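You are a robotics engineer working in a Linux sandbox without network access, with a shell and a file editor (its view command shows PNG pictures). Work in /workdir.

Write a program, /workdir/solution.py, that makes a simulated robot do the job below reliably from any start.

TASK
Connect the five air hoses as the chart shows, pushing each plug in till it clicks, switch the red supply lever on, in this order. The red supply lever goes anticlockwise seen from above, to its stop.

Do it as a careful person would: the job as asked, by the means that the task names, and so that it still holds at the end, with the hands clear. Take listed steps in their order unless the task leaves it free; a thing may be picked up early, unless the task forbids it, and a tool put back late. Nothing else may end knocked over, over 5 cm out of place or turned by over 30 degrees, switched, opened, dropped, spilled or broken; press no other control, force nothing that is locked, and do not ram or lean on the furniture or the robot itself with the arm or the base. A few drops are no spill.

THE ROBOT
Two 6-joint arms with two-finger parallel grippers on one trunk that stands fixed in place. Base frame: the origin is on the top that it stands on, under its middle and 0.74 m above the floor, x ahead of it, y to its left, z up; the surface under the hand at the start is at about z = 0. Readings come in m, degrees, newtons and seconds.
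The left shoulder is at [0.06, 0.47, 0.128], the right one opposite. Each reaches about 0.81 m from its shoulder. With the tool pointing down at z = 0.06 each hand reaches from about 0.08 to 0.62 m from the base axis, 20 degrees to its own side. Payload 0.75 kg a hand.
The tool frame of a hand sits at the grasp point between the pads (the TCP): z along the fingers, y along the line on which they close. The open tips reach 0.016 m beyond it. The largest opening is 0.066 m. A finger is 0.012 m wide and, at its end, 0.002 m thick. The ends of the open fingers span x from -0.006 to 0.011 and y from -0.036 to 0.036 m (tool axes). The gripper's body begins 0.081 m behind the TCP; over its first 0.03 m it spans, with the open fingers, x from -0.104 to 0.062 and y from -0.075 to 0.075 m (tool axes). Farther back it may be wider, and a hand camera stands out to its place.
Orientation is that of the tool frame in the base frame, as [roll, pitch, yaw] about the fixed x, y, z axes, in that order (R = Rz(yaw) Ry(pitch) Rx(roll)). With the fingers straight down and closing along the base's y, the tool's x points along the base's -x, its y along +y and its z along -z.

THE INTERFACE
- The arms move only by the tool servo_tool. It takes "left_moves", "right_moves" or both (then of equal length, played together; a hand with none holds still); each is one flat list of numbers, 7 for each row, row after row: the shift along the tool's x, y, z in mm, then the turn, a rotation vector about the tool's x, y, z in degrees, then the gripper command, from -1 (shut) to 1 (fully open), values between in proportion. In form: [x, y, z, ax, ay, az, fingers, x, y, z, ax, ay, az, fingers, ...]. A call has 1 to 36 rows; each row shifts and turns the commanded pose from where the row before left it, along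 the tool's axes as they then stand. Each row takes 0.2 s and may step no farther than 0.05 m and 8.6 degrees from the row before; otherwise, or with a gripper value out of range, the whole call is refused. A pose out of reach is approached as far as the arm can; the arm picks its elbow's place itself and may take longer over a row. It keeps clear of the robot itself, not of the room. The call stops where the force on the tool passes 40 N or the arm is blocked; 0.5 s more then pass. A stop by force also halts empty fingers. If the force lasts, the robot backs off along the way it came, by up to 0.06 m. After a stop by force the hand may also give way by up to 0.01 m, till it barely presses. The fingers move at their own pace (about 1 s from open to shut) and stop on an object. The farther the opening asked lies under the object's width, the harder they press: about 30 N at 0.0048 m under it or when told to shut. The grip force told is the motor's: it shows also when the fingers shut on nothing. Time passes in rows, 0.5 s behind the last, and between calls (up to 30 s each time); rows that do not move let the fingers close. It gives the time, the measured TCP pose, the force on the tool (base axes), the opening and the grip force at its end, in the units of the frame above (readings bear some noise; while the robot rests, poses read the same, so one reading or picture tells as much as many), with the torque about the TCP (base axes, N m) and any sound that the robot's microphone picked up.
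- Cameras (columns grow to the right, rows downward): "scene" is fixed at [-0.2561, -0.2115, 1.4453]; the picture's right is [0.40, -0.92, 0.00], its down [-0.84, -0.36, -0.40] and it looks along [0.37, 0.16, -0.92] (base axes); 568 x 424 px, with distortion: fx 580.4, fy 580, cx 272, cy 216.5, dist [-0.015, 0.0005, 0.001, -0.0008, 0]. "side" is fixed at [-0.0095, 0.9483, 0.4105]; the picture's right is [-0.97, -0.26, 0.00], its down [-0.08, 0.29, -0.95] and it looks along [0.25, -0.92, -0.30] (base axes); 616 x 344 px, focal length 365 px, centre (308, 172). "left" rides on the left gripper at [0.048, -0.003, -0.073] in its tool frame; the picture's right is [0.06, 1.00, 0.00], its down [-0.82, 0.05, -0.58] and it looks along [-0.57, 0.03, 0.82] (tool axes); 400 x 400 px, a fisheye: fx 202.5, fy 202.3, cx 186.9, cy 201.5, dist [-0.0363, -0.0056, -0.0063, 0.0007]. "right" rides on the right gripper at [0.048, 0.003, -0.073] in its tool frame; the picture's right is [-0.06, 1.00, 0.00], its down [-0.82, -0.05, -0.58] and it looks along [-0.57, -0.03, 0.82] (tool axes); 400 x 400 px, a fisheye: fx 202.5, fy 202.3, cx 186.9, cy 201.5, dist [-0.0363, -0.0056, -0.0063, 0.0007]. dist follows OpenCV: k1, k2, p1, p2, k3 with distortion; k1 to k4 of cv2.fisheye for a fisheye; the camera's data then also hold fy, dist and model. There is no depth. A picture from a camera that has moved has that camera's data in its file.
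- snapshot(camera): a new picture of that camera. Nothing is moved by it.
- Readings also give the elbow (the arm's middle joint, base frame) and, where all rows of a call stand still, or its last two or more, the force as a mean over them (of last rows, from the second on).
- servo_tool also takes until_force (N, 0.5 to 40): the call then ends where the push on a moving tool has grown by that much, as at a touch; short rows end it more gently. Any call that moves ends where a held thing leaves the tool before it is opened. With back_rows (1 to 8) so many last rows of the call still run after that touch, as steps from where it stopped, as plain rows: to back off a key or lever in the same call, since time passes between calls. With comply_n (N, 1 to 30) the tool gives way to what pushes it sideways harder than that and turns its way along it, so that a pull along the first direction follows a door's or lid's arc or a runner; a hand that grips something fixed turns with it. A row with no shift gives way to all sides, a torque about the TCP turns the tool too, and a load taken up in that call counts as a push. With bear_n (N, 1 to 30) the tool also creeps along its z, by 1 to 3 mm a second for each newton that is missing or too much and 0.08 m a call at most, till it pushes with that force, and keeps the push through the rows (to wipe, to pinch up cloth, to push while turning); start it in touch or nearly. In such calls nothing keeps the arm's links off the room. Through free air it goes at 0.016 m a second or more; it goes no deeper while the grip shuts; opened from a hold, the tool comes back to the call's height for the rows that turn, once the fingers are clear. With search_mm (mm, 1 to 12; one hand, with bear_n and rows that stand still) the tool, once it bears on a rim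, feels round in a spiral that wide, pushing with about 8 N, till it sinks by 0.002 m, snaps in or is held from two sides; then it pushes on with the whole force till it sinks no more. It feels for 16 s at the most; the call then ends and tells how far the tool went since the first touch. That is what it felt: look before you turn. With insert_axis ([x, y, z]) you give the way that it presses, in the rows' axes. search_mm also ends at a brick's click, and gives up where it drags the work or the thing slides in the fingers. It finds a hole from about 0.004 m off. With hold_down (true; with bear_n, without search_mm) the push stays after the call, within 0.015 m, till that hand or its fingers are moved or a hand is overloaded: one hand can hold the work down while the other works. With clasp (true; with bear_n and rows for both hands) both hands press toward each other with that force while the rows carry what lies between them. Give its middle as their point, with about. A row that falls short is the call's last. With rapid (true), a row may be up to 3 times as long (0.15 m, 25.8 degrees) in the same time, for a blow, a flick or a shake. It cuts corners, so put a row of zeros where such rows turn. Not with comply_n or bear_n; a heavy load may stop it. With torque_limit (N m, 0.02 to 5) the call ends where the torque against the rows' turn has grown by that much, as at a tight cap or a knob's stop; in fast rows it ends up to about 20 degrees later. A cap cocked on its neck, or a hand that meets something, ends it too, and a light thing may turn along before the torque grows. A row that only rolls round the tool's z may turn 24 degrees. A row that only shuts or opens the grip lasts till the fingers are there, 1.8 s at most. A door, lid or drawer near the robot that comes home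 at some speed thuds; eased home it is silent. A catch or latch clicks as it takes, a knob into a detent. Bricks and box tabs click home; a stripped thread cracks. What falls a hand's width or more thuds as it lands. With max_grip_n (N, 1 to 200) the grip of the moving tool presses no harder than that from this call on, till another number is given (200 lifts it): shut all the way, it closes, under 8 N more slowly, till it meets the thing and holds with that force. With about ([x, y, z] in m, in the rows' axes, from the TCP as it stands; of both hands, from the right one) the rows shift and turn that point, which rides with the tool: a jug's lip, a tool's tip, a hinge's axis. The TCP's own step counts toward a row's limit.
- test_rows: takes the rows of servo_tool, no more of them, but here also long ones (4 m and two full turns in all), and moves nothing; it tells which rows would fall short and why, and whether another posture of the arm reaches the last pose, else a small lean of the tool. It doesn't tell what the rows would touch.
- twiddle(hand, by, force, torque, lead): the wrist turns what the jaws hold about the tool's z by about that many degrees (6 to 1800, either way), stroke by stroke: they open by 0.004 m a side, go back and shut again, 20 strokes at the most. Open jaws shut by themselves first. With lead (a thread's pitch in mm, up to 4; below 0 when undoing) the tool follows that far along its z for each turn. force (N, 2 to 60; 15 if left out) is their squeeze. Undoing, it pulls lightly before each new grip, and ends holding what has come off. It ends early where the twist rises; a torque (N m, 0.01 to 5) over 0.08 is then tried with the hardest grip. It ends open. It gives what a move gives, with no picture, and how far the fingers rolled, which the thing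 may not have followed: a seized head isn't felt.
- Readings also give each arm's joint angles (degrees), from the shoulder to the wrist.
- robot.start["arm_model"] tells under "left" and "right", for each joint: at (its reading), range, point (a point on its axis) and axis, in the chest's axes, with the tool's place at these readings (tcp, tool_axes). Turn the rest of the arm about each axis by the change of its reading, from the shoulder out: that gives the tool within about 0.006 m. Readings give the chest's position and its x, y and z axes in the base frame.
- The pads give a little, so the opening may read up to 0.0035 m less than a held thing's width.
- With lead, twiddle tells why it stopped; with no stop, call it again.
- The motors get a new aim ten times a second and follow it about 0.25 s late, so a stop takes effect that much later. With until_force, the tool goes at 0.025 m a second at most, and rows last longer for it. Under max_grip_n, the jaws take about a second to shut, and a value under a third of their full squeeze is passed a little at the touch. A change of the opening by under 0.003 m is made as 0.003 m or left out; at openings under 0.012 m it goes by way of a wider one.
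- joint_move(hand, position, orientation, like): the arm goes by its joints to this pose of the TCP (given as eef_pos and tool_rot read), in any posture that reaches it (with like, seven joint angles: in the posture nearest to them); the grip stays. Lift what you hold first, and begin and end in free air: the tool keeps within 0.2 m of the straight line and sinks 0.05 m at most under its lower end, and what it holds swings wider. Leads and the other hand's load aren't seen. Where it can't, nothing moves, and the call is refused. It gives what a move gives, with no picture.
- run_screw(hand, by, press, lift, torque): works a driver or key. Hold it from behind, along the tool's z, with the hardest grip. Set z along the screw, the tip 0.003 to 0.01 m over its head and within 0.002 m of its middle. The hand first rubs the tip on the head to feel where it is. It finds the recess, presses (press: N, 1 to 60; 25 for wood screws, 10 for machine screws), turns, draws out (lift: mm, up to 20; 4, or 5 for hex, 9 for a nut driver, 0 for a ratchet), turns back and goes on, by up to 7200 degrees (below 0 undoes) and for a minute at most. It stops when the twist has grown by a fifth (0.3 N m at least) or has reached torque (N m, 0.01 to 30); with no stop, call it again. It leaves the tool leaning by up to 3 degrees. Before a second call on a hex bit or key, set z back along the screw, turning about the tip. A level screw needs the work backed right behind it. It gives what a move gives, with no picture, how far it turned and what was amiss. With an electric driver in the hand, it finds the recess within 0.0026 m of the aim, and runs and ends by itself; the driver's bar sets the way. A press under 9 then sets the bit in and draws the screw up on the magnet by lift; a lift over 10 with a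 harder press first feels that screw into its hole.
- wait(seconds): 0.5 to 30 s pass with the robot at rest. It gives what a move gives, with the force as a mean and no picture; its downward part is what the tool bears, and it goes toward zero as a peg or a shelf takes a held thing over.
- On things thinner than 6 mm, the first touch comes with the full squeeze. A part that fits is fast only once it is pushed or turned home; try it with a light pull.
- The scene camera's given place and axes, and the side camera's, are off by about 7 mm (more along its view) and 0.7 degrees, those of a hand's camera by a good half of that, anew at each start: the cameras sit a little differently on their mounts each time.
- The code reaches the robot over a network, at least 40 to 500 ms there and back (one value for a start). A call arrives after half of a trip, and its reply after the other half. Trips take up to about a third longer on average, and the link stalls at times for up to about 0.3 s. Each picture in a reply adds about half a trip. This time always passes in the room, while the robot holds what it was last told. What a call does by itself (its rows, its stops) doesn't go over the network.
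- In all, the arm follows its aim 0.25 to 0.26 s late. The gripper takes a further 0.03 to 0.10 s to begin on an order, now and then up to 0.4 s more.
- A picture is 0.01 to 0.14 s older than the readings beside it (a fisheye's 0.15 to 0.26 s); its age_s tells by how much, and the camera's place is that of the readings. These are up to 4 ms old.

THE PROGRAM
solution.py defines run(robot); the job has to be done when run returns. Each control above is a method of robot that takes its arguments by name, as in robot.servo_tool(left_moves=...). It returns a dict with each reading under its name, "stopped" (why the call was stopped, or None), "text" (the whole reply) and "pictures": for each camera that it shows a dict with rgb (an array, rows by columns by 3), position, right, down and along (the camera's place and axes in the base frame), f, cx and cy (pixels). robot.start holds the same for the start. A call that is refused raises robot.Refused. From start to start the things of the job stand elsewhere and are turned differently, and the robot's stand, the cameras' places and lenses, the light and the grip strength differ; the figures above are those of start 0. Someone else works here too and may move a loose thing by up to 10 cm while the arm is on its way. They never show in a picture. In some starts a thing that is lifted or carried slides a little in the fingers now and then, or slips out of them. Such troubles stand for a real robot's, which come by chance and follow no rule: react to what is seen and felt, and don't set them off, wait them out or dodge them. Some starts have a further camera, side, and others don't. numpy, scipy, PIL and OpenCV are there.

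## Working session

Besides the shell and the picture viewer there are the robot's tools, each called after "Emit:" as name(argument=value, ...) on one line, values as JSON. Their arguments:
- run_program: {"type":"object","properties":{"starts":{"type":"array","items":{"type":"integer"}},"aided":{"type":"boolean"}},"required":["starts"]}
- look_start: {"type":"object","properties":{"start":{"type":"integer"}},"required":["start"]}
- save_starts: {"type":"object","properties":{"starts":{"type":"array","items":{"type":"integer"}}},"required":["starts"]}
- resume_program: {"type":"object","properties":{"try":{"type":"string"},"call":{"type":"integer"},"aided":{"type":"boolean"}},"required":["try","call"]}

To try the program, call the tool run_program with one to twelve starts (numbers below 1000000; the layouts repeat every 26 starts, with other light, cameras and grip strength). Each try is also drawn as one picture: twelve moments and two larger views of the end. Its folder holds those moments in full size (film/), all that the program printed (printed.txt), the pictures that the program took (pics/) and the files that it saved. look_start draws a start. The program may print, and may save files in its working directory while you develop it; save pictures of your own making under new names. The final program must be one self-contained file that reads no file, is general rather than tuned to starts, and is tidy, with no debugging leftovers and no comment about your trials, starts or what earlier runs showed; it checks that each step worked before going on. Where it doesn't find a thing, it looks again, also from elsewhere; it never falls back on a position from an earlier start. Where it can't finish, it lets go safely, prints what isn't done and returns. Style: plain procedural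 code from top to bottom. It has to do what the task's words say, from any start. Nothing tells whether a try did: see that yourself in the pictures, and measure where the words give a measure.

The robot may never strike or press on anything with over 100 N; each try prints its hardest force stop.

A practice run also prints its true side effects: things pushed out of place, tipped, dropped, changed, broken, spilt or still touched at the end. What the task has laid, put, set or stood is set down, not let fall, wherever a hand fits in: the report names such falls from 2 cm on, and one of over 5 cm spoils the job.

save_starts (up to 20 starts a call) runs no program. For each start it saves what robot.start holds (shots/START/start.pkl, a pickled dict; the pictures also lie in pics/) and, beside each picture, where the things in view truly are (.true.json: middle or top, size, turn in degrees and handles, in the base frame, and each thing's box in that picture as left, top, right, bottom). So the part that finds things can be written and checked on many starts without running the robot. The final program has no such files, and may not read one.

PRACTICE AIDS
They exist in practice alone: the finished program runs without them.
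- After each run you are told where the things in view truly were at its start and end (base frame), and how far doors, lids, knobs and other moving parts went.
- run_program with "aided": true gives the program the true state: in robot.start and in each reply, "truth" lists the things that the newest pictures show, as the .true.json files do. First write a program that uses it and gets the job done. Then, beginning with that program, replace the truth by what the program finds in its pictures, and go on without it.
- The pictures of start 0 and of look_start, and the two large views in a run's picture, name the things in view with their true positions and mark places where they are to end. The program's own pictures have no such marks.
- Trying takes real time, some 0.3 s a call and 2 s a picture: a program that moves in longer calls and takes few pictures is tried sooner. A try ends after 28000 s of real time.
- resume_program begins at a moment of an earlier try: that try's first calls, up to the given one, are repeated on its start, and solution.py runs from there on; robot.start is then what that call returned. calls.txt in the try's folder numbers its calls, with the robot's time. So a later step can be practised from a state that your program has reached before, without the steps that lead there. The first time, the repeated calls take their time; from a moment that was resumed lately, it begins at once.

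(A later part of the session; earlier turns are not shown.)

```bash
cd /workdir && cat build.py && cat src/30_calib.py
```

```text
import sys,glob
mode=sys.argv[1]
t=''.join(open(f).read() for f in sorted(glob.glob('/workdir/src/*.py')))
open('/workdir/core.py','w').write(t+'\n\n'+open('/workdir/devhelp.py').read())
for extra in sys.argv[2:]: t+='\n\n'+open(extra).read()
if mode=='dev': t+='\n\n'+open('/workdir/devhelp.py').read()+open('/workdir/dev.py').read()
else: t=''.join(l for l in t.splitlines(True) if not l.rstrip().endswith('#dev'))
open('/workdir/solution.py','w').write(t)
compile(t,'solution.py','exec')


# ---------------------------------------------------------------- calibration

ERROR_SPREAD = np.r_[np.radians([0.8, 0.7, 0.7, 2.0, 2.0, 2.5]), 0.004, 0.004, 0.006, np.radians([0.5] * 3)]
LENS_KEYS = ('hand', 'q', 'model', 'f', 'fy', 'cx', 'cy', 'dist')


def calibrate(job):
    """Adjust both arms' errors, the rail's pose and the places of lying plugs to all sightings."""
    arms = [job.arms[hand] for hand in HANDS]
    guess = np.r_[arms[0].errors, arms[1].errors, job.rail, np.ravel([place[:2] for place in job.marks])]
    expected = np.r_[np.zeros(24), guess[24:]]
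    spread = np.r_[ERROR_SPREAD, ERROR_SPREAD, 0.03, 0.03, 4.0, np.full(len(guess) - 27, 0.03)]
    ports = [[PORT_X, y, PORT_Z] for y in PORT_Y]
    known = {}

    def misfit(numbers):
        marks = numbers[27:].reshape(-1, 2)
        places = np.vstack([from_rail(numbers[24:27], ports), np.c_[marks, np.full(len(marks), LYING_Z)]])
        parts = []
        for arm, errors in zip(arms, numbers[:24].reshape(2, 12)):
            views = [view for view in job.views if view.cam['hand'] == arm.hand]
            key = (arm.hand, errors.tobytes())
            if key not in known:
                known[key] = [true_camera(arm, view.cam, errors) for view in views]
            for view, cam in zip(views, known[key]):
                parts.append((project(cam, places[view.marks]) - view.pixels) / view.blur)
            if arm.corner_pixels and views:
                on_tool = placed_camera(arm, views[0].cam, np.zeros(3), np.eye(3), errors)
                parts.append((project(on_tool, FINGER_CORNERS) - arm.corner_pixels) / 0.5)
        pixels = np.concatenate([part.ravel() for part in parts])
        return np.r_[pixels / (1 + (pixels / 2.5) ** 2) ** 0.3, (numbers - expected) / spread]

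    numbers = least_squares(misfit, guess, x_scale=spread, max_nfev=25, ftol=1e-4).x
    arms[0].errors, arms[1].errors, job.rail = numbers[:12], numbers[12:24], numbers[24:27]
    job.marks = [np.r_[xy, LYING_Z] for xy in numbers[27:].reshape(-1, 2)]


def add_view(job, cam, marks, pixels, blur):
    """Note where landmarks were seen: the ports come first in their numbering, then job.marks."""
    if len(marks):
        cam = {key: value for key, value in cam.items() if key in LENS_KEYS}
        job.views.append(Record(cam=cam, marks=list(marks), pixels=np.array(pixels), blur=blur))


def sight_ports(job, cam):
    """Note the bores that a picture shows between the fingers."""
    ports, pixels = [], []
    for port in range(len(PORT_Y)):
        place = port_place(job.rail, port)
        if port not in job.seated and abs(unit(place - cam['position']) @ cam['right']) < 0.5:
            for _, pixel, score in find_bores(cam, job.rail, place, 0.016, 0.016)[:1]:
                if score > 0.68:
                    ports.append(port)
                    pixels.append(pixel)
    add_view(job, cam, ports, pixels, 0.5)
    return len(ports)


def sight_valve_end(job, cam, ports):
    """Tell two neighbouring ports by this: only one of them sits on the blue block."""
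    middle = (port_place(job.rail, ports[0]) + port_place(job.rail, ports[1])) / 2
    bores = [bore for bore in find_bores(cam, job.rail, middle, 0.1, 0.035) if bore[2] > 0.68]
    bores.sort(key=lambda bore: -to_rail(job.rail, bore[0])[1])
    blue = colour_maps(cam['image'], 3)['blue']
    beside = np.array([[[0.01, y, z] for y in (-0.014, 0.014) for z in (-0.008, 0.0)]]) @ attitude(job.rail[2]).T
    on_blue = [sample(cam, blue, bore[0] + beside).mean() > 0.4 for bore in bores]
    wanted = [MAIN_VALVE[0][1] < PORT_Y[port] < MAIN_VALVE[1][1] for port in ports]
    for i in range(len(bores) - 1):
        gap = np.linalg.norm(bores[i][0] - bores[i + 1][0]) / (PORT_Y[ports[0]] - PORT_Y[ports[1]])
        if on_blue[i:i + 2] == wanted and 0.7 < gap < 1.4:
            add_view(job, cam, ports, [bores[i][1], bores[i + 1][1]], 0.5)
            return True
    return False


def look_from(job, arm, place, yaw=0.0, pitch=0.0):
    """Go there over the top of everything with open fingers and take a picture."""
    arm.opening, angles = FULL_OPENING, (yaw, 0, pitch)
    legs = [(place, angles, 0.045)]
    if min(arm.place[2], place[2]) < 0.13 and np.linalg.norm((arm.place - place)[:2]) > 0.16:
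        legs = [([*arm.place[:2], max(arm.place[2], 0.15)], arm.angles, 0.045),
                ([*place[:2], max(place[2], 0.15)], angles, 0.045)] + legs
    move(job, arm, *legs, rest=2)
    return snapshot(job, arm)


def lookout(arm):
    """Where a hand waits out of the other's way and sees its half of the bench."""
    return np.array([0.27, 0.28 * arm.side, 0.28])


def get_bearings(job):
    """Find the rail roughly and read the chart, from as many places as it takes."""
    for arm in job.arms.values():
        move(job, arm, ([0.27, 0.31 * arm.side, 0.33], (0, 0, 0), 0.045))
    cams = [dict(job.robot.snapshot(camera='scene')['pictures']['scene'])]
    cams[0]['image'] = balanced(cams[0]['rgb'])
    views = [((0.3, 0.08, 0.28), 25), ((0.33, 0.05, 0.33), 50), ((0.34, 0.0, 0.27), 60), ((0.27, 0.08, 0.25), 35),
             ((0.36, 0.08, 0.36), 45), ((0.33, 0.0, 0.3), 55), ((0.3, 0.05, 0.2), 65)]
    while True:
        if job.rail is None:
            job.rail = find_main_valve(cams[-1])
        if job.rail is not None:
            job.wiring = next(filter(None, (read_chart(cam, job.rail) for cam in cams)), None)
        if job.wiring or not views:
            break
        arm, (place, pitch) = job.arms['left'], views.pop(0)
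        cams.append(look_from(job, arm, within_reach(arm, np.array(place), (0, 0, pitch)), 0, pitch))
    if not job.wiring:
        raise Unfinished('the valve rail was not found' if job.rail is None else 'the chart could not be read')
    print('The chart says:', ', '.join('%s %s to %s' % (colour, PORT_NAMES[first], PORT_NAMES[second])
                                       for colour, (first, second) in job.wiring.items()))


def survey(job):
    """Calibrate each hand along its part of the rail, then on the plugs seen from several sides."""
    pictures = []
    for arm, ends, others in ((job.arms['left'], (3, 4), (0, 2, 5)), (job.arms['right'], (7, 8), (9, 6))):
        def before(y, back, height):
            place = from_rail(job.rail, [PORT_X - back, y, height])
            return within_reach(arm, place, (0, 0, 0))

        middle, cams = (PORT_Y[ends[0]] + PORT_Y[ends[1]]) / 2, []
        for aside, back in ((0, 0.09), (0.03, 0.11), (-0.03, 0.11), (0, 0.07), (0.06, 0.09), (-0.06, 0.09)):
            cams.append(look_from(job, arm, before(middle + aside, back, 0.085), job.rail[2]))
            if sight_valve_end(job, cams[-1], ends):
                break
        else:
            raise Unfinished('the ports were not found')
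        calibrate(job)
        stops = [(PORT_Y[port], 0.06, 0.07, 0) for port in others[::-1]]
        stops += [(PORT_Y[others[0]] - 0.05 * arm.side, 0.14, 0.13, -25), (middle, 0.14, 0.13, 25)]
        for y, back, height, yaw in stops:
            cams.append(look_from(job, arm, before(y, back, height), job.rail[2] + yaw * arm.side))
            if sight_ports(job, cams[-1]):
                calibrate(job)
        for x, y, yaw in ((0.2, 0.06, 100), (0.2, 0.1, -10), (0.26, 0.27, -100)):
            cams.append(look_from(job, arm, np.array([x, y * arm.side, 0.2]), yaw * arm.side))
        cams.append(look_from(job, arm, lookout(arm), 0, LOOKOUT_PITCH))
        learn_fingers(arm, cams)
        calibrate(job)
        pictures += cams
    colours = []
    for cam in pictures:
        cam = true_camera(job.arms[cam['hand']], cam)
        plugs = [plug for plug in find_plugs(job, cam) if plug.plain]
        marks = []
        for plug in plugs:
            near = [i for i, place in enumerate(job.marks)
                    if colours[i] == plug.colour and np.linalg.norm(place - plug.place) < 0.03]
            if not near:
                colours.append(plug.colour)
                job.marks.append(plug.place)
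            marks.append(len(PORT_Y) + (near[0] if near else len(colours) - 1))
        add_view(job, cam, marks, [plug.pixel for plug in plugs], 0.7)
    calibrate(job)
```

```bash
cd /workdir && cat src/40_plan.py
```

```text
# ---------------------------------------------------------------- planning a grasp

HAND_BODY = np.array([[x, y, z] for x in (-0.104, -0.05, 0.0, 0.062) for y in (-0.075, -0.03, 0.03, 0.075)
                      for z in (-0.081, -0.14)] + [[x, y, -0.064] for x in (0.03, 0.07) for y in (-0.022, 0.022)])


def seated_box(port):
    """Round a seated plug and the stiff first stretch of its hose."""
    low = np.array([PORT_X + COLLAR_END - BODY_HALF - 0.012, PORT_Y[port] - BODY_RADIUS, PORT_Z - BODY_RADIUS])
    return low, np.array([PORT_X, PORT_Y[port] + BODY_RADIUS, PORT_Z + BODY_RADIUS])


def room_for_hand(job, place, angles, opening):
    """How near the hand comes to the rail, the plugs seated in it, the wall and the robot's feet."""
    points = np.vstack([finger_points(opening, -1), finger_points(opening, 1), HAND_BODY])
    points = place + points @ tool_axes(angles).T
    boxes = np.array(list(RAIL_BOXES) + [seated_box(port) for port in job.seated])
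    local = to_rail(job.rail, points)[:, None]
    beyond = np.maximum(boxes[:, 0] - local, local - boxes[:, 1])
    rail = (np.linalg.norm(np.maximum(beyond, 0), axis=2) + np.minimum(beyond.max(2), 0)).min()
    feet = min(np.maximum(np.linalg.norm(points[:, :2] - middle, axis=1) - radius, points[:, 2] - top).min()
               for middle, radius, top in robot_posts(job))
    return min(rail, feet - 0.008, points[:, 1].min() - WALL_Y)


def grip_place(place, angles):
    """Where the tool stands when it holds a plug lying there, the lower fingertip just off the bench."""
    axes = tool_axes(angles)
    height = TIP_GAP - (FINGER_ENDS @ axes[2]).min()
    along = (LYING_Z - height - axes[2, 0] * GRIP_X) / axes[2, 2]
    return np.r_[place[:2], LYING_Z] - axes @ [GRIP_X, 0, along]


def seating_lean(job, arm, port, pitch, spare=0.02):
    """The least lean with which this arm reaches the port holding a plug at this pitch, or None."""
    place = port_place(job.rail, port) - 0.013 * heading(job.rail[2]) + 0.009 * UP
    for lean in (0, 5, 10, 15):
        angles = (job.rail[2], -lean * arm.side, pitch)
        if reach_left(arm, place, angles) > spare:
            return angles[1]
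    return None


def clutter_cost(plug, opening, skew):
    """How much of other things the fingers would land on or sweep in."""
    local = NEAR_PLUG @ attitude(skew)
    x, y = np.abs(local[..., 0]), np.abs(local[..., 1])
    swept = (x < 0.011) & (y < opening / 2 + 0.004)
    brushed = (x < 0.014) & (y < opening / 2 + 0.009) & (plug.clutter > 2)
    return plug.clutter[swept | brushed].sum() / 40


def hose_end(job, colour, port):
    """1 for the port of a hose's left end, -1 for that of its right one."""
    return 1 if port == min(job.wiring[colour]) else -1


def bent_yaw(job, yaw, end):
    """A plug's heading, counted so that turning it to the rail's bends the hose into a plain U."""
    return job.rail[2] + 110 * end + wrapped(yaw - job.rail[2] - 110 * end)


def grasps(job, arm, plug, port=None):
    """This arm's best way to take the plug for each way round the wrist can turn, cheapest first.

    With a port, only the one that can seat the plug there.
    """
    if np.linalg.norm((plug.place - arm.shoulder)[:2]) > 0.67:
        return []
    if port is None:
        yaws, leans = wrapped(plug.yaw) + np.array([0, -180, 180, -360, 360]), (0, -12, 12, -24, 24)
        pitches = {pitch: 0 for pitch in (10, 0, -15, 20)}
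    else:
        yaws, leans = [bent_yaw(job, plug.yaw, hose_end(job, plug.colour, port))], (0, -12, 12)
        pitches = {pitch: seating_lean(job, arm, port, pitch) for pitch in (10, 0, 20)}
    ways = []
    for skew, opening in product((0, -10, 10, -20, 20), (0.038, 0.031, 0.026)):
        if opening > 0.024 + 0.0006 * abs(skew):
            fingers = (skew / 15) ** 2 + (0.038 - opening) ** 2 / 0.00015 + clutter_cost(plug, opening, skew)
            ways += [(fingers + abs(pitch - 10) / 25 + abs(later) / 15 + (lean / 12) ** 2, skew, lean, pitch, opening)
                     for lean in leans for pitch, later in pitches.items() if later is not None]
    found = []
    for yaw in [yaw for yaw in yaws if abs(yaw - bearing(plug.place - arm.shoulder)) < 200]:
        best, reaches = Record(cost=np.inf), {}
        for cost, skew, lean, pitch, opening in sorted(ways):
            if cost > best.cost:
                break
            angles = (yaw + skew, lean, pitch)
            if angles not in reaches:
                place = grip_place(plug.place, angles)
                reaches[angles] = place, min(reach_left(arm, place + up * UP, angles) for up in (0, 0.05))
            place, reach = reaches[angles]
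            room = room_for_hand(job, place, angles, opening) if reach > 0.004 else 0
            cost += max(0.008 - room, 0) * 200 + max(0.02 - reach, 0) * 40 + trouble(job, plug, angles)
            if room > 0.002 and cost < best.cost:
                best = Record(cost=cost, arm=arm, plug=plug, angles=np.array(angles), place=place, opening=opening,
                              reversed=abs(wrapped(yaw - plug.yaw)) > 90)
        found += [best] if best.cost < np.inf else []
    return sorted(found, key=lambda grasp: grasp.cost)


def trouble(job, plug, angles):
    """What speaks against a grasp because ones like it have failed."""
    return sum(1.8 + 2.5 * np.exp(-(np.linalg.norm(angles - tried) / 12) ** 2) for colour, place, tried in job.failures
               if colour == plug.colour and np.linalg.norm(place - plug.place) < 0.025)


# ---------------------------------------------------------------- foreseeing how the hoses will lie
# Seen from above, a hose is a line of complex numbers x + iy from the middle of one plug to that of the other.

def flat(place):
    return place[0] + 1j * place[1]


def flats(things):
    return np.array([flat(thing.place) for thing in things])


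def phasor(yaw):
    return np.exp(1j * np.radians(yaw))


def on_rail(job, points):
    return (points - flat(job.rail)) * phasor(-job.rail[2])


def ramp(value, low, high):
    return np.clip((value - low) / (high - low), 0, 1)


def free_ports(job, colour):
    return [port for port in job.wiring[colour] if port not in job.seated]


def seated_end(job, port):
    colour = next(colour for colour, ports in job.wiring.items() if port in ports)
    return Record(colour=colour, place=port_place(job.rail, port) - BODY_HALF * heading(job.rail[2]), yaw=job.rail[2])


def anchor_of(job, colour):
    """The pose of the hose's one seated plug, or None."""
    return next((seated_end(job, port) for port in job.wiring[colour] if port in job.seated), None)


def other_end(job, plug):
    """The pose of the other plug on this one's hose; a guess where it has not been seen."""
    mates = [other for other in job.plugs if other.colour == plug.colour and other is not plug]
    guess = Record(place=plug.place - LINE_LENGTH * heading(plug.yaw), yaw=plug.yaw + 180)
    return anchor_of(job, plug.colour) or (mates + [guess])[0]


def hose_lines(starts, end):
    """The lines from plugs with these poses to the other end of their hose."""
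    t, last = np.linspace(0, 1, LINKS + 1), flat(end.place)
    first, way = np.array([[flat(start.place), phasor(start.yaw)] for start in starts]).T[..., None]
    bulge = LINE_LENGTH + 1.1 * np.maximum(LINE_LENGTH - np.abs(last - first), 0)
    return first + (last - first) * t * t * (3 - 2 * t) + bulge * t * (t - 1) * ((1 - t) * way + t * phasor(end.yaw))


def end_yaw(lines):
    """The heading of the plug at the start of each line."""
    return np.angle(lines[..., 0] - lines[..., 1], deg=True)


def carrying_paths(job, starts, places):
    """The ways along which plugs are carried to these places: the long ones lead out round the front of the rail."""
    t, start, end = np.linspace(0, 1, 17)[1:], on_rail(job, starts)[:, None], on_rail(job, places)[:, None]
    x = (start + (end - start) * t).real
    x += ramp(np.minimum(t, 1 - t), 0, 0.3) * (np.abs((end - start).imag) > 0.06) * np.minimum(LANE_X + 0.03 - x, 0)
    return flat(job.rail) + (x + 1j * (start + (end - start) * ramp(t, 0, 0.7)).imag) * phasor(job.rail[2])


def shoving_cost(paths, loose_ends, length):
    """What speaks against each path of the hand: a stiff hose may shove its loose end to the bench's back edge."""
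    end, farthest = loose_ends, loose_ends.real
    for hand in paths.T:
        end = hand + np.clip(np.abs(end - hand), 0.7 * length, length) * phasor(np.angle(end - hand, deg=True))
        farthest = np.minimum(farthest, end.real)
    return 16 * ramp(-farthest, -0.02, 0.08) * (farthest < loose_ends.real - 0.01)


def dragged(job, lines, places, turns):
    """The lines after their first plugs have been carried to these places and turned by so much on the way.

    Each link follows the one before it as far as the hose bends. Also gives the trailing plugs' tracks and risks.
    """
    lines = lines * np.ones((len(places), 1))
    paths, yaw, tracks = carrying_paths(job, lines[:, 0], places), end_yaw(lines), []
    risks = shoving_cost(paths, lines[:, -1], LINE_LENGTH)
    for t, hand in zip(np.linspace(0, 1, 17)[1:], paths.T):
        before, way = lines + 0.7 * np.gradient(lines, axis=1), -phasor(yaw + turns * ramp(t, 0, 0.85))
        lines[:, 0] = hand
        for link, limit in enumerate(np.linspace(9, 55, LINKS)):
            bend = np.angle((before[:, link + 1] - lines[:, link]) / way, deg=True)
            way = way * phasor(0.28 * bend + 0.72 * np.clip(bend, -limit, limit))
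            lines[:, link + 1] = lines[:, link] + way * LINE_LENGTH / LINKS
        tracks.append(lines[:, -1].copy())
    return lines, np.transpose(tracks), risks


def loop_line(job, colour):
    left, right = (seated_end(job, port) for port in sorted(job.wiring[colour]))
    return hose_lines([left], right)[0]


def inside_loop(job, colour, points):
    """How far the points lie within the loop that this hose makes once it is connected; negative outside."""
    line = loop_line(job, colour)
    return ((np.asarray(points)[..., None] - line[:-1]) * phasor(-np.angle(np.diff(line), deg=True))).imag.min(-1)


def near_loops(job, points, margin):
    """From 0 for points that far outside all connected hoses' loops to 1 for those in one or on its edge."""
    inside = [inside_loop(job, colour, points) for colour in COLOURS if not free_ports(job, colour)]
    return ramp(np.max(inside, 0), -margin, -margin / 2) if inside else np.zeros(np.shape(points))


def gap_between(paths, line):
    """How near each of these paths comes to a line."""
    points = np.interp(np.linspace(0, LINKS, 3 * LINKS + 1), range(LINKS + 1), line)
    return np.abs(paths[..., None] - points).min((-1, -2))


def line_of(job, colour):
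    return job.lines[colour] if colour in job.lines else loop_line(job, colour)


def note_lines(job):
    """Each loose hose's line, and as riders the pairs of colours of which the second lies across the first.

    What covers a hose where no such line runs is a shadow, and a plug that only hides it is no rider.
    """
    job.lines = {plug.colour: hose_lines([plug], other_end(job, plug))[0] for plug in job.plugs}
    for point in [point for plug in job.plugs for point in plug.hose]:
        point.under = [colour for colour in point.under if gap_between(flats([point]), line_of(job, colour)) < 0.035]
        hiding = [plug.colour for plug in job.plugs if np.linalg.norm(point.place - plug.place) < 0.025]
        job.riders = job.riders | {(point.colour, colour) for colour in point.under if colour not in hiding}


def riders_on(job, colour):
    return [rider for under, rider in job.riders if under == colour]


# ---------------------------------------------------------------- choosing what to do next
# Costs are counted so that picking a plug up once more than needed costs EXTRA_MOVE.

def awkwardness(job, colour, lines, port):
    """What it costs before the first plug of each line can go into the port."""
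    places, excess = lines[:, 0], np.inf
    yaws = bent_yaw(job, end_yaw(lines), hose_end(job, colour, port))
    for arm in job.servers[port]:
        offset = places - flat(arm.shoulder)
        excess = np.minimum(excess, np.maximum(np.abs(np.abs(offset) - 0.38) - 0.16, 0) / 0.07
                            + np.maximum(np.abs(yaws - np.angle(offset, deg=True)) - 150, 0) / 40)
    cornered = (ramp(np.abs(places), 0.12, 0.06) + ramp(on_rail(job, places).real - PORT_X, -0.075, -0.025)
                + near_loops(job, places, 0.03) / 2)
    return EXTRA_MOVE * (np.minimum(excess + cornered, 1) + 0.15 * excess + cornered)


def at_rail_foot(job, port, points, far):
    """Whether the points are so near this port that a plug seated there would be in the way of the hand."""
    offset = on_rail(job, points)
    return (offset.real > PORT_X - far) & (np.abs(offset.imag - PORT_Y[port]) < far - 0.03)


def aftermath(job, colour, lines, port):
    """What is left to do for a loose hose after the first plug of each line has gone into the port.

    Also gives the lines after that and the trailing plugs' tracks.
    """
    last, end = next(other for other in job.wiring[colour] if other != port), hose_end(job, colour, port)
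    turns = job.rail[2] - bent_yaw(job, end_yaw(lines), end)
    after, tracks, risks = dragged(job, lines, np.full(len(lines), flat(seated_end(job, port).place)), turns)
    return (1.5 * awkwardness(job, colour, after[:, ::-1], last) + 5 * at_rail_foot(job, port, after[:, -1], 0.13)
            + np.maximum(np.abs(end * turns + 80) - 90, 0) / 12 + risks), after, tracks


def prospects(job, colour, lines):
    """What it costs beyond the plain moves to connect a hose that lies along each line, its first plug loose."""
    ports = free_ports(job, colour)
    if len(ports) == 1:
        return 1.5 * awkwardness(job, colour, lines, ports[0])
    return np.min([awkwardness(job, colour, way, port) + aftermath(job, colour, way, port)[0]
                   for way in (lines, lines[:, ::-1]) for port in ports], 0)


def covering_cost(job, colour, other, lines):
    """What speaks against connecting one hose while another lies loose along each of these lines."""
    (left, right), inside = sorted(job.wiring[colour]), inside_loop(job, colour, lines)
    hose = 12 * ramp(inside.max(1), -0.03, 0.0)
    plugs = 6 * ramp(inside[:, [0, -1]], -0.055, -0.025).sum(1)
    at_foot = 4 * np.any([at_rail_foot(job, port, lines[:, [0, -1]], 0.1) for port in (left, right)], (0, 2))
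    stiff = PORT_Y[left] - PORT_Y[right] > 0.7 * HOSE_LENGTH
    return hose + plugs + at_foot + 8 * (stiff and any(left < port < right for port in free_ports(job, other)))


def hindrances(job):
    """For each ordered pair of loose hoses, what speaks against connecting the first before the second."""
    return {(colour, other): covering_cost(job, colour, other, job.lines[other][None])[0]
            + 4 * ((colour, other) in job.riders) for colour, other in permutations(job.lines, 2)}


def hindrance_of(table, colour):
    return sum(cost for (first, _), cost in table.items() if first == colour)


def sweeping_cost(job, colour, tracks):
    """What speaks against a trailing plug's tracks: it catches on the hoses that it is drawn across."""
    moving = np.abs(tracks - tracks[:, :1]) > 0.02
    loose = sum(ramp(gap_between(np.where(moving, tracks, np.inf), line), 0.025, 0.012)
                for other, line in job.lines.items() if other != colour)
    return 3 * loose + 4 * (moving * near_loops(job, tracks, 0.02)).max(1)


def winding_cost(job, plug, places):
    """What speaks against carrying the plug to each place: its hose winds round a rider that it sweeps across."""
    cost = np.zeros(len(places))
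    for rider in riders_on(job, plug.colour):
        line = line_of(job, rider)
        if rider in job.lines:
            line = np.r_[4 * line[0] - 3 * line[3], line, 4 * line[-1] - 3 * line[-4]]
        local = (line - flat(plug.place)) / (places - flat(plug.place) + 1e-9)[:, None]
        first, link = local[:, :-1], np.diff(local)
        meets = (first - link * first.imag / (link.imag + 1e-9)).real
        cost += 10 * ((first.imag * (first + link).imag < 0) & (meets > 0) & (meets < 1)).any(1)
    return cost


def pinning_cost(job, colour, lines):
    """What speaks against leaving a hose along each line: it may still be under a connected one that rides on it."""
    return sum(8 * ramp(inside_loop(job, rider, lines).max(1), -0.025, 0.0)
               for rider in riders_on(job, colour) if not free_ports(job, rider))


def leaving_cost(job, plug, lines, focus):
    """What it costs to go on after the plug has been moved so that its hose is left along each of these lines.

    Either this hose is connected next, or another one whose way has been cleared.
    """
    colour, places, table = plug.colour, lines[:, 0], hindrances(job)
    left, before = (prospects(job, colour, state) for state in (lines, job.lines[colour][None]))
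    going_on = left + (hindrance_of(table, colour) if not focus or colour in focus else np.inf)
    cost = (8 * litter_at(job, places) + 6 * near_loops(job, places, 0.04) + 6 * ramp(np.abs(lines).min(1), 0.08, 0.04)
            + 2 * np.abs(places - flat(plug.place)) + pinning_cost(job, colour, lines))
    for other, line in job.lines.items():
        if other != colour:
            across = ramp(gap_between(lines, line), 0.03, 0.015)
            change = covering_cost(job, other, colour, lines) + 4 * across - table[other, colour]
            cleared = 3 + 0.5 * (hindrance_of(table, other) + change) + np.maximum(left - before, 0)
            going_on = np.where((change < -2) & (not focus or other in focus), np.minimum(going_on, cleared), going_on)
            cost += (2 * across + 0.2 * np.maximum(change, change / 4)
                     + 4 * ramp(np.abs(places[:, None] - line[[0, -1]]), 0.06, 0.025).sum(1))
    in_the_open = (places.real > 0.02) & (on_rail(job, places).real < PORT_X - 0.07)
    return np.where(in_the_open & (np.abs(places - flat(plug.place)) > 0.02), cost + going_on, np.inf)


def resting_places(job, plug, focus):
    """Where the plug could be laid down with its hose at ease, and what each place costs: cheapest first."""
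    anchor, far_end, spots = anchor_of(job, plug.colour), other_end(job, plug), []
    if anchor is None:
        ahead, across = np.arange(0.05, job.rail[0] + PORT_X - 0.1, 0.03), np.arange(-0.39, 0.43, 0.04)
        for x, y, bend in product(ahead, across, (0, -35, 35)):
            place = np.array([x, y, LYING_Z])
            spots.append(Record(place=place, yaw=plug.yaw + wrapped(bearing(place - far_end.place) + bend - plug.yaw),
                                cost=abs(bend) / 70 + 30 * max(HOSE_LENGTH - np.linalg.norm(place - far_end.place), 0)))
        lines, tracks, risks = dragged(job, hose_lines([plug], far_end), flats(spots),
                                       np.array([spot.yaw - plug.yaw for spot in spots]))
        costs = (leaving_cost(job, plug, lines, focus) + sweeping_cost(job, plug.colour, tracks) + risks
                 + 4 * near_loops(job, lines, 0.02).max(1))
    else:
        end = hose_end(job, plug.colour, free_ports(job, plug.colour)[0])
        for arc, chord, bend in product(range(-45, 166, 15), (1.0, 0.85), (0, -25, 25)):
            way = chord * (HOSE_LENGTH + 0.01) * np.sinc(arc / 360) * heading(job.rail[2] + end * (180 - arc / 2))
            place = anchor.place + COLLAR_END * heading(anchor.yaw) + way
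            spots.append(Record(place=np.r_[place[:2], LYING_Z], yaw=job.rail[2] + end * (180 - arc) + bend,
                                cost=abs(bend) / 50 + 3 * (1 - chord) + max(arc - 90, 0) / 60))
        costs = leaving_cost(job, plug, hose_lines(spots, anchor), focus)
    for spot, cost in zip(spots, costs + winding_cost(job, plug, flats(spots))):
        spot.cost += cost
    return sorted((spot for spot in spots if spot.cost < np.inf), key=lambda spot: spot.cost)


def laying_angles(job, grasp, spot):
    """The tool's angles when it lays the plug on the spot, or None where the arm cannot do that."""
    yaw, ports = grasp.plug.yaw, free_ports(job, grasp.plug.colour)
    if len(ports) == 1:
        yaw = bent_yaw(job, yaw, hose_end(job, grasp.plug.colour, ports[0]))
    angles = grasp.angles + [spot.yaw - yaw, 0, 0]
    return angles if fits_at(job, grasp.arm, grip_place(spot.place, angles), angles) else None


def fits_at(job, arm, place, angles):
    """Whether the hand can stand there and rise from there."""
    return (min(reach_left(arm, place + up * UP, angles) for up in (0, 0.05)) > 0.004
            and room_for_hand(job, place, angles, 0.03) > 0.012)


def pinned_length(job, plug):
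    """How far behind the plug a connected hose lies over its hose, within a hand's width; else zero."""
    return max([point.length for point in plug.hose for colour in point.under
                if point.length < 0.065 and not free_ports(job, colour)] + [0])


def lifting_cost(job, plug):
    """What speaks against lifting the plug: other hoses that would come up with it."""
    snagged = sum(colour == plug.colour and np.linalg.norm(place - plug.place) < 0.04 for colour, place in job.snags)
    return 8.0 * (snagged + bool(pinned_length(job, plug))) + 2.0 * any(point.under for point in plug.hose[:6])


def lever_arm(job, arm, port):
    """How far the port's axis passes from the arm's first joint, which bears most of the push."""
    return abs((port_place(job.rail, port) - arm.shoulder) @ heading(job.rail[2] + 90))


def seatings(job, plug, focus):
    """Moves that take the plug to a port."""
    ports, line = free_ports(job, plug.colour), hose_lines([plug], other_end(job, plug))
    for port in ports if not focus or plug.colour in focus else []:
        cost = hindrance_of(hindrances(job), plug.colour) + winding_cost(job, plug, flats([seated_end(job, port)]))[0]
        if len(ports) == 2:
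            left, after, tracks = aftermath(job, plug.colour, line, port)
            cost += (left + pinning_cost(job, plug.colour, after) + sweeping_cost(job, plug.colour, tracks))[0]
        for arm in job.servers[port]:
            weakness = 30 * max(lever_arm(job, arm, port) - 0.45, 0) + job.misses.count((arm.hand, port))
            for grasp in grasps(job, arm, plug, port):
                yield Record(kind='seat', grasp=grasp, port=port, cost=cost + weakness)


def shiftings(job, plug, focus):
    """Moves that lay the plug where it can be taken better, or out of the way of another hose."""
    spots = resting_places(job, plug, focus)
    for arm in job.arms.values():
        near = [spot for spot in spots if np.linalg.norm((spot.place - arm.shoulder)[:2]) < 0.6][:80]
        for grasp in grasps(job, arm, plug) if near else []:
            spot = next((spot for spot in near if laying_angles(job, grasp, spot) is not None), None)
            if spot:
                yield Record(kind='shift', grasp=grasp, spot=spot, cost=EXTRA_MOVE - 1.5 + spot.cost)


def pulls_from(job, plug, pinch):
    """Where the plug could be drawn by this point of its hose, and what speaks against each pull itself."""
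    anchor, far_end, pulls = anchor_of(job, plug.colour), other_end(job, plug), []
    trailing, leading = pinch.length - COLLAR_END, HOSE_LENGTH - pinch.length
    for way, far in product(range(-160, 181, 20), (0.07, 0.11, 0.15)):
        by = far * heading(job.rail[2] + 180 + way)
        end, back = pinch.place + by, plug.place - pinch.place - by
        if np.linalg.norm(back) > trailing + 0.04 and (
                anchor is None or np.linalg.norm(end - anchor.place) < leading - 0.035):
            path = flat(pinch.place) + np.linspace(0, flat(by), 6)[None]
            risk = 0 if anchor else shoving_cost(path, flats([far_end]), leading - COLLAR_END)[0]
            cost = abs(way) / 100 + 10 * pinch.length + 8 * near_loops(job, path, 0.04).max() + risk
            pulls.append(Record(place=end + trailing * unit(back), yaw=bearing(back), by=by, cost=cost))
    return pulls


def tuggings(job, plug, focus):
    """Moves that draw the plug out into the open by its hose."""
    for pinch in [point for point in plug.hose[1::2] if pinned_length(job, plug) + 0.025 < point.length < 0.21]:
        pulls = pulls_from(job, plug, pinch)
        costs = leaving_cost(job, plug, hose_lines(pulls, other_end(job, plug)), focus) if pulls else np.inf
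        if np.isinf(costs).all():
            continue
        costs += [pull.cost for pull in pulls]
        pinch.clutter = clutter_round(pinch.cam, pinch)
        for grasp in [grasp for arm in job.arms.values() for grasp in grasps(job, arm, pinch)[:2]]:
            for i in np.argsort(costs)[:np.isfinite(costs).sum()]:
                if all(fits_at(job, grasp.arm, grasp.place + share * pulls[i].by, grasp.angles) for share in (1, 0.6)):
                    yield Record(kind='tug', grasp=grasp, pull=pulls[i].by, cost=EXTRA_MOVE + 2 + costs[i])
                    break


def moves_for(job, plug, focus):
    """What can be done with this plug: records with a kind, a grasp and a cost, which counts what is left to do.

    While hoses of the focus colours are being finished, other plugs are only moved out of their way.
    """
    lifting, shifting, moves = lifting_cost(job, plug), 1.5 * job.shifts.count(plug.colour), []
    kinds = [] if plug.hidden else [(seatings, lifting), (shiftings, lifting + shifting)]
    for kind, extra in kinds + [(tuggings, 2 + shifting)]:
        for move in kind(job, plug, focus):
            move.plug, move.cost = plug, move.cost + move.grasp.cost + 3 * plug.doubt + extra
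            moves.append(move)
    return moves
```

```bash
cd /workdir && sed -n 1,300p src/50_act.py
```

```text
# ---------------------------------------------------------------- looking for the plugs

def travel(job, arm, place, angles):
    """Go there over the top of everything, and round the arm's own base."""
    place, angles = np.array(place, float), np.array(angles, float)
    legs = []
    if np.linalg.norm((place - arm.place)[:2]) > 0.04 or np.abs(angles - arm.angles).max() > 25:
        start, end = (within_reach(arm, np.r_[at[:2], max(at[2], CRUISE_Z)], held)
                      for at, held in ((arm.place, arm.angles), (place, angles)))
        legs += [(np.r_[arm.place[:2], max(arm.place[2], CARRY_Z)], arm.angles, 0.03), (start, arm.angles, 0.045)]
        near, far = (np.hypot(*(at - arm.shoulder)[:2]) for at in (start, end))
        first, last = (bearing(at - arm.shoulder) for at in (start, end))
        for t, turned in ((0.25, 0.12), (0.5, 0.5), (0.75, 0.88), (1.0, 1.0)):
            at = arm.shoulder + (near + (far - near) * t) * heading(first + (last - first) * t)
            at = np.array([min(at[0], max(start[0], end[0], 0.3)), at[1], start[2] + (end[2] - start[2]) * t])
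            now = arm.angles + (angles - arm.angles) * turned + [(last - first) * (t - turned), 0, 0]
            legs.append((within_reach(arm, at, now), now, 0.045))
    return move(job, arm, *legs, (place, angles, 0.03), rest=2)


def park(job, arm):
    """Take the empty hand to its lookout."""
    arm.opening = FULL_OPENING
    for _ in range(3):
        if np.linalg.norm(arm.place - lookout(arm)) > 0.001 or arm.adrift:
            travel(job, arm, lookout(arm), (0, 0, LOOKOUT_PITCH))
            regain_command(job, arm)


def other_arm(job, arm):
    return job.arms['right' if arm.hand == 'left' else 'left']


def note_plugs(job, cam):
    """Add what a picture shows to what is known of the loose plugs and of the litter of hoses."""
    for plug in find_plugs(job, cam, [colour for colour in COLOURS if free_ports(job, colour)]):
        for colour, place in job.phantoms:
            if colour == plug.colour and np.linalg.norm(place - plug.place) < 0.02:
                plug.doubt, plug.sharpness = plug.doubt + 0.5, plug.sharpness / 3
        job.sightings.append(plug)
    job.litter = np.maximum(job.litter, sample(cam, cam['things'], bench_grid(0.004, LITTER_STEP)))
    job.plugs = []
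    for plug in sorted(job.sightings, key=lambda plug: -plug.sharpness):
        alike = sum(other.colour == plug.colour for other in job.plugs)
        if alike < len(free_ports(job, plug.colour)) and all(
                np.linalg.norm(plug.place - other.place) > (0.028 if other.colour == plug.colour else 0.01)
                for other in job.plugs):
            job.plugs.append(plug)
            plug.hose = max((other.hose for other in job.sightings if other.colour == plug.colour
                             and np.linalg.norm(other.place - plug.place) < 0.015), key=len)


def litter_at(job, points):
    cells = (points - flat(BENCH_CORNER)) / LITTER_STEP
    return map_coordinates(cv2.blur(job.litter, (15, 15)), [cells.real, cells.imag], order=1)


def traced_from(cams, end):
    """Where a hose lies on the bench, followed from one end but counted from the other."""
    trace = max((trace_hose(cam, end) for cam in cams), key=len)
    return [Record(**dict(vars(point), length=HOSE_LENGTH - point.length, yaw=point.yaw + 180))
            for point in trace[::-1] if point.place[2] < 0.015]


def follow_hoses(job, cams):
    """Where a plug or its hose has not been seen well, follow the hose from its other end."""
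    for colour in COLOURS:
        sure = [plug for plug in job.plugs if plug.colour == colour and plug.doubt < 1]
        known = anchor_of(job, colour) or next(iter(sure), None)
        if len(sure) == len(free_ports(job, colour)):
            for plug in [plug for plug in sure if len(plug.hose) < 15]:
                reached = max([point.length for point in plug.hose] + [0])
                plug.hose += [point for point in traced_from(cams, other_end(job, plug)) if point.length > reached]
        elif known and (hose := traced_from(cams, known)) and hose[0].length < 0.19:
            place = hose[0].place + (hose[0].length - COLLAR_END) * heading(hose[0].yaw)
            guess = Record(colour=colour, place=np.r_[place[:2], LYING_Z], yaw=wrapped(hose[0].yaw), hose=hose,
                           doubt=1, hidden=True)
            job.plugs = [plug for plug in job.plugs if plug.colour != colour] + sure + [guess]


def look_round(job, last):
    """Find the loose plugs, from as many places as it takes. last is the arm that is still out over the bench."""
    job.sightings, job.litter, cams = [], np.zeros(bench_grid(0, LITTER_STEP).shape[:2]), []
    views = [(last, (0.2, 0.08, 0.22), -20), (last, None, 0), (other_arm(job, last), None, 0)]
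    extra = [((0.2, 0.08, 0.22), 70), ((0.29, 0.3, 0.2), 90), ((0.12, 0.17, 0.17), -100), ((0.27, 0.12, 0.17), -90),
             ((0.3, 0.42, 0.2), 0)]
    views += [(arm, place, yaw) for place, yaw in extra for arm in (other_arm(job, last), last)]
    for count, (arm, place, yaw) in enumerate(views):
        found = sum(plug.doubt < (0.5 if count < 7 else 1) for plug in job.plugs)
        if count >= 3 and found + len(job.seated) == len(PORT_Y):
            break
        if place is None:
            park(job, arm)
        else:
            park(job, other_arm(job, arm))
            arm.opening, angles = FULL_OPENING, (yaw * arm.side, 0, LOOKOUT_PITCH)
            place = np.array(place) * [1, arm.side, 1]
            place[0] = min(place[0], job.rail[0] - 0.1)
            travel(job, arm, within_reach(arm, place, angles), angles)
        cams.append(snapshot(job, arm))
        note_plugs(job, cams[-1])
    follow_hoses(job, cams)
    job.riders = set()
    note_lines(job)
    print('  look', count, ' '.join('%s(%.2f,%.2f,%d)%s' % (p.colour[:3], *p.place[:2], p.yaw, '?' * bool(p.doubt >= 0.5) + 'H' * p.hidden) for p in job.plugs), job.riders or '')  #dev


def look_closer(job, grasp):
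    """The plug as seen from just above it, following it if it has been moved; None if it is gone."""
    arm, plug = grasp.arm, grasp.plug
    park(job, other_arm(job, arm))
    arm.opening = FULL_OPENING
    for height in (HOVER_Z, 0.17):
        place = np.r_[grasp.place[:2], height]
        if room_for_hand(job, place, grasp.angles, FULL_OPENING) < 0.012:
            place[2] = max(place[2], 0.125)
        travel(job, arm, within_reach(arm, place, grasp.angles), grasp.angles)
        mates = [other.place for other in job.plugs if other.colour == plug.colour and other is not plug]
        seen = [other for other in find_plugs(job, snapshot(job, arm), [plug.colour])
                if np.linalg.norm(other.place - plug.place) < (0.03 if height == HOVER_Z else 0.13)
                and all(np.linalg.norm(other.place - place) > 0.02 for place in mates)]
        if seen:
            closest = min(seen, key=lambda other: np.linalg.norm(other.place - plug.place))
            closest.close = arm if np.linalg.norm(closest.place - plug.place) < 0.03 else None
            return closest
    return None


def best_move(job, focus):
    """The cheapest move, its plug checked from close by; None where there is nothing to be done."""
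    moves, unplanned, latest = [], job.plugs, None
    for patience in range(8):
        moves += [move for plug in unplanned for move in moves_for(job, plug, focus)]
        if not any(not focus or move.plug.colour in focus and move.cost < 45 for move in moves):
            break
        checked = [move.plug is latest and (latest.close is move.grasp.arm or bool(latest.close) and patience > 3)
                   for move in moves]
        first = np.argmin([move.cost - (move.plug is latest) - patience * seen for move, seen in zip(moves, checked)])
        best, plug, riders = moves[first], moves[first].plug, job.riders
        if best.kind == 'tug' or checked[first]:
            return best
        latest = look_closer(job, best.grasp)
        if latest:
            job.plugs = [other for other in job.plugs if other is not plug] + [latest]
        else:
            job.phantoms.append((plug.colour, plug.place))
            plug.hidden = True
        note_lines(job)
        print('  closer', plug.colour, plug.place[:2].round(3), 'cost %.1f' % best.cost, '->', latest and (latest.place[:2].round(3), round(latest.yaw)), job.riders - riders or '')  #dev
        unplanned = [latest or plug] if job.riders == riders else job.plugs
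        moves = [move for move in moves if move.plug is not plug and job.riders == riders]
    return None


def next_move(job):
    """Hoses tangle least when each is finished before the next is begun."""
    begun = list({plug.colour for plug in job.plugs if len(free_ports(job, plug.colour)) == 1})
    return begun and best_move(job, begun) or best_move(job, [])


# ---------------------------------------------------------------- picking, carrying and laying down

def lowest_tip(arm):
    place, axes = tool_pose(arm)
    ends = FINGER_ENDS + np.sign(FINGER_ENDS) * [0, max(arm.width / 2 - BODY_RADIUS, 0), 0]
    return (place + ends @ axes.T)[:, 2].min()


def way_down(angles):
    """The fingers go down along their own lean."""
    return tool_axes(angles)[:, 2] * [1, 1, 0] * (abs(angles[1]) > 5) - UP


def descend(job, arm, place, angles):
    """Lower the hand to a place at the bench in steps, each making up for how far it trailed the last."""
    lead = np.zeros(3)
    for height, step in ((0.028, 0.015), (0.007, 0.009), (0.0, 0.004)):
        goal = place - way_down(angles) * height
        if not move(job, arm, (goal + lead, angles, step), rest=1, until_force=25):
            return False
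        error = goal - tool_pose(arm)[0]
        lead += np.clip(error, -0.008, 0.008) if height > 0.01 else np.clip(error, -0.002, 0.002)
    if error[2] < -0.0015:
        return move(job, arm, (goal + lead, angles, 0.004), rest=1, until_force=25)
    return True


def rise(job, arm):
    place = arm.place - way_down(arm.angles) * max(CARRY_Z - arm.place[2], 0.02)
    return move(job, arm, (place, arm.angles, 0.015), rest=1)


def holding(arm):
    return 0.0125 < arm.width < 0.0215


def pick(job, grasp):
    """Take the plug from the bench and lift it. Gives what is known of it in the fingers, or None."""
    arm, angles = grasp.arm, grasp.angles
    arm.opening = grasp.opening
    if not travel(job, arm, grasp.place - way_down(angles) * 0.05, angles):
        return None
    reached = descend(job, arm, grasp.place, angles)
    print('   down', mm(tool_pose(arm)[0] - grasp.place), 'gap', mm(lowest_tip(arm)), arm.force, end=' ')  #dev
    if reached and lowest_tip(arm) < 0.0075:
        set_fingers(job, arm, 0.0)
        print('width', mm(arm.width), end=' ')  #dev
        if not holding(arm):
            set_fingers(job, arm, grasp.opening)
    place, axes = tool_pose(arm)
    depth = (axes.T @ (grasp.plug.place - place))[2]
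    backed = arm.place - 0.025 * heading(grasp.plug.yaw) + 0.01 * UP
    if grasp.plug.overhung and arm.opening == 0 and fits_at(job, arm, backed, angles):
        print('back', end=' ')  #dev
        move(job, arm, (backed, angles, 0.008))
    rise(job, arm)
    print('lifted', mm(arm.width))  #dev
    if arm.opening == 0 and holding(arm):
        return Record(arm=arm, colour=grasp.plug.colour, grasp=grasp, caught=False, clicked=False,
                      stem_first=grasp.plug.plain, numbers=np.array([GRIP_X, 0, depth, 0, angles[2], 0]))
    return None


def hose_needed(job, anchor, place, yaw):
    """The length of hose from a seated plug to a plug with this pose."""
    chord = (place + COLLAR_END * heading(yaw) - anchor.place - COLLAR_END * heading(anchor.yaw))[:2]
    bends = np.radians(np.abs([wrapped(bearing(chord) - job.rail[2] - 180), wrapped(bearing(chord) - yaw)]))
    return np.linalg.norm(chord) + BEND_RADIUS * (bends - np.sin(bends)).sum()


def carry(job, held, place, angles):
    """Carry the plug there, out round the front of the hoses that hang from the rail. If it catches, go back."""
    arm, anchor = held.arm, anchor_of(job, held.colour)

    def clear_of_loops(at):
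        height = CARRY_Z + (OVER_LOOPS_Z - CARRY_Z) * near_loops(job, flat(at), 0.04)
        return np.r_[at[:2], height]

    legs = [(clear_of_loops(arm.place), arm.angles, 0.025)]
    start, end = to_rail(job.rail, arm.place), to_rail(job.rail, place)
    for t in np.linspace(0, 1, 8)[1:-1]:
        x, y, _ = start + (end - start) * [t, min(max(t - 0.1, 0) / 0.7, 1), 0]
        now = arm.angles + (angles - arm.angles) * t
        if abs(end[1] - start[1]) > 0.06:
            loops = any(job.seated[port].colour != held.colour for port in job.seated if abs(PORT_Y[port] - y) < 0.12)
            x = min(x, LANE_X + (0.01 if loops else 0.04)) if t < 0.8 else x
        for x in sorted(np.arange(x - 0.1, PORT_X - 0.05, 0.01), key=lambda other: abs(other - x)):
            at = clear_of_loops(from_rail(job.rail, [x, y, 0]))
            yaw = now[0] + 180 * held.grasp.reversed
            if (reach_left(arm, at, now) > 0 and room_for_hand(job, at, now, 0.02) > 0.015
                    and (anchor is None or hose_needed(job, anchor, at, yaw) < HOSE_LENGTH - 0.005)):
                legs.append((at, now, 0.025))
                break
    wary = near_loops(job, flat(legs[0][0]), 0.02) > 0 and all(colour != held.colour for colour, _ in job.snags)
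    options = dict(until_force=30) if wary else {}
    held.caught = not move(job, arm, *legs, (clear_of_loops(place), angles, 0.02), rest=2, **options)
    if held.caught:
        nearest = np.argmin([np.linalg.norm(leg[0] - arm.place) for leg in legs])
        move(job, arm, *legs[nearest::-1], rest=2)
    return holding(arm) and not held.caught


def let_go(job, arm):
    set_fingers(job, arm, 0.028)
    rise(job, arm)


def lay_down(job, held, spots):
    """Set the plug down on the first of these spots that the arm can reach, else where it was taken."""
    arm = held.arm
    ways = ((spot.place, laying_angles(job, held.grasp, spot)) for spot in spots)
    place, angles = next((way for way in ways if way[1] is not None), (held.grasp.plug.place, held.grasp.angles))
    place = grip_place(place, angles)
    above = place - way_down(angles) * (CARRY_Z - place[2])
    if holding(arm) and (held.caught or not carry(job, held, above, angles)):
        place, angles = arm.place + way_down(arm.angles) * (arm.place[2] - place[2]), arm.angles
    if holding(arm):
        descend(job, arm, place, angles)
    let_go(job, arm)


def pinch_hose(job, grasp, place):
    """Shut the fingers on a hose, going lower where they have passed over it. Tells whether they hold it."""
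    arm, angles = grasp.arm, grasp.angles
    for lower in (0.0015, 0.0032):
        arm.opening = grasp.opening
        if travel(job, arm, place - way_down(angles) * 0.05, angles) and descend(job, arm, place - lower * UP, angles):
            set_fingers(job, arm, 0.0)
            print('   pinch', mm(arm.width), mm(lowest_tip(arm)), arm.force)  #dev
            if 0.0005 < arm.width < 0.007:
                return True
        let_go(job, arm)
    return False


def tug(job, grasp, pull):
    """Pinch a hose and draw it along just above the bench. Tells whether that worked."""
    arm, angles = grasp.arm, grasp.angles
```

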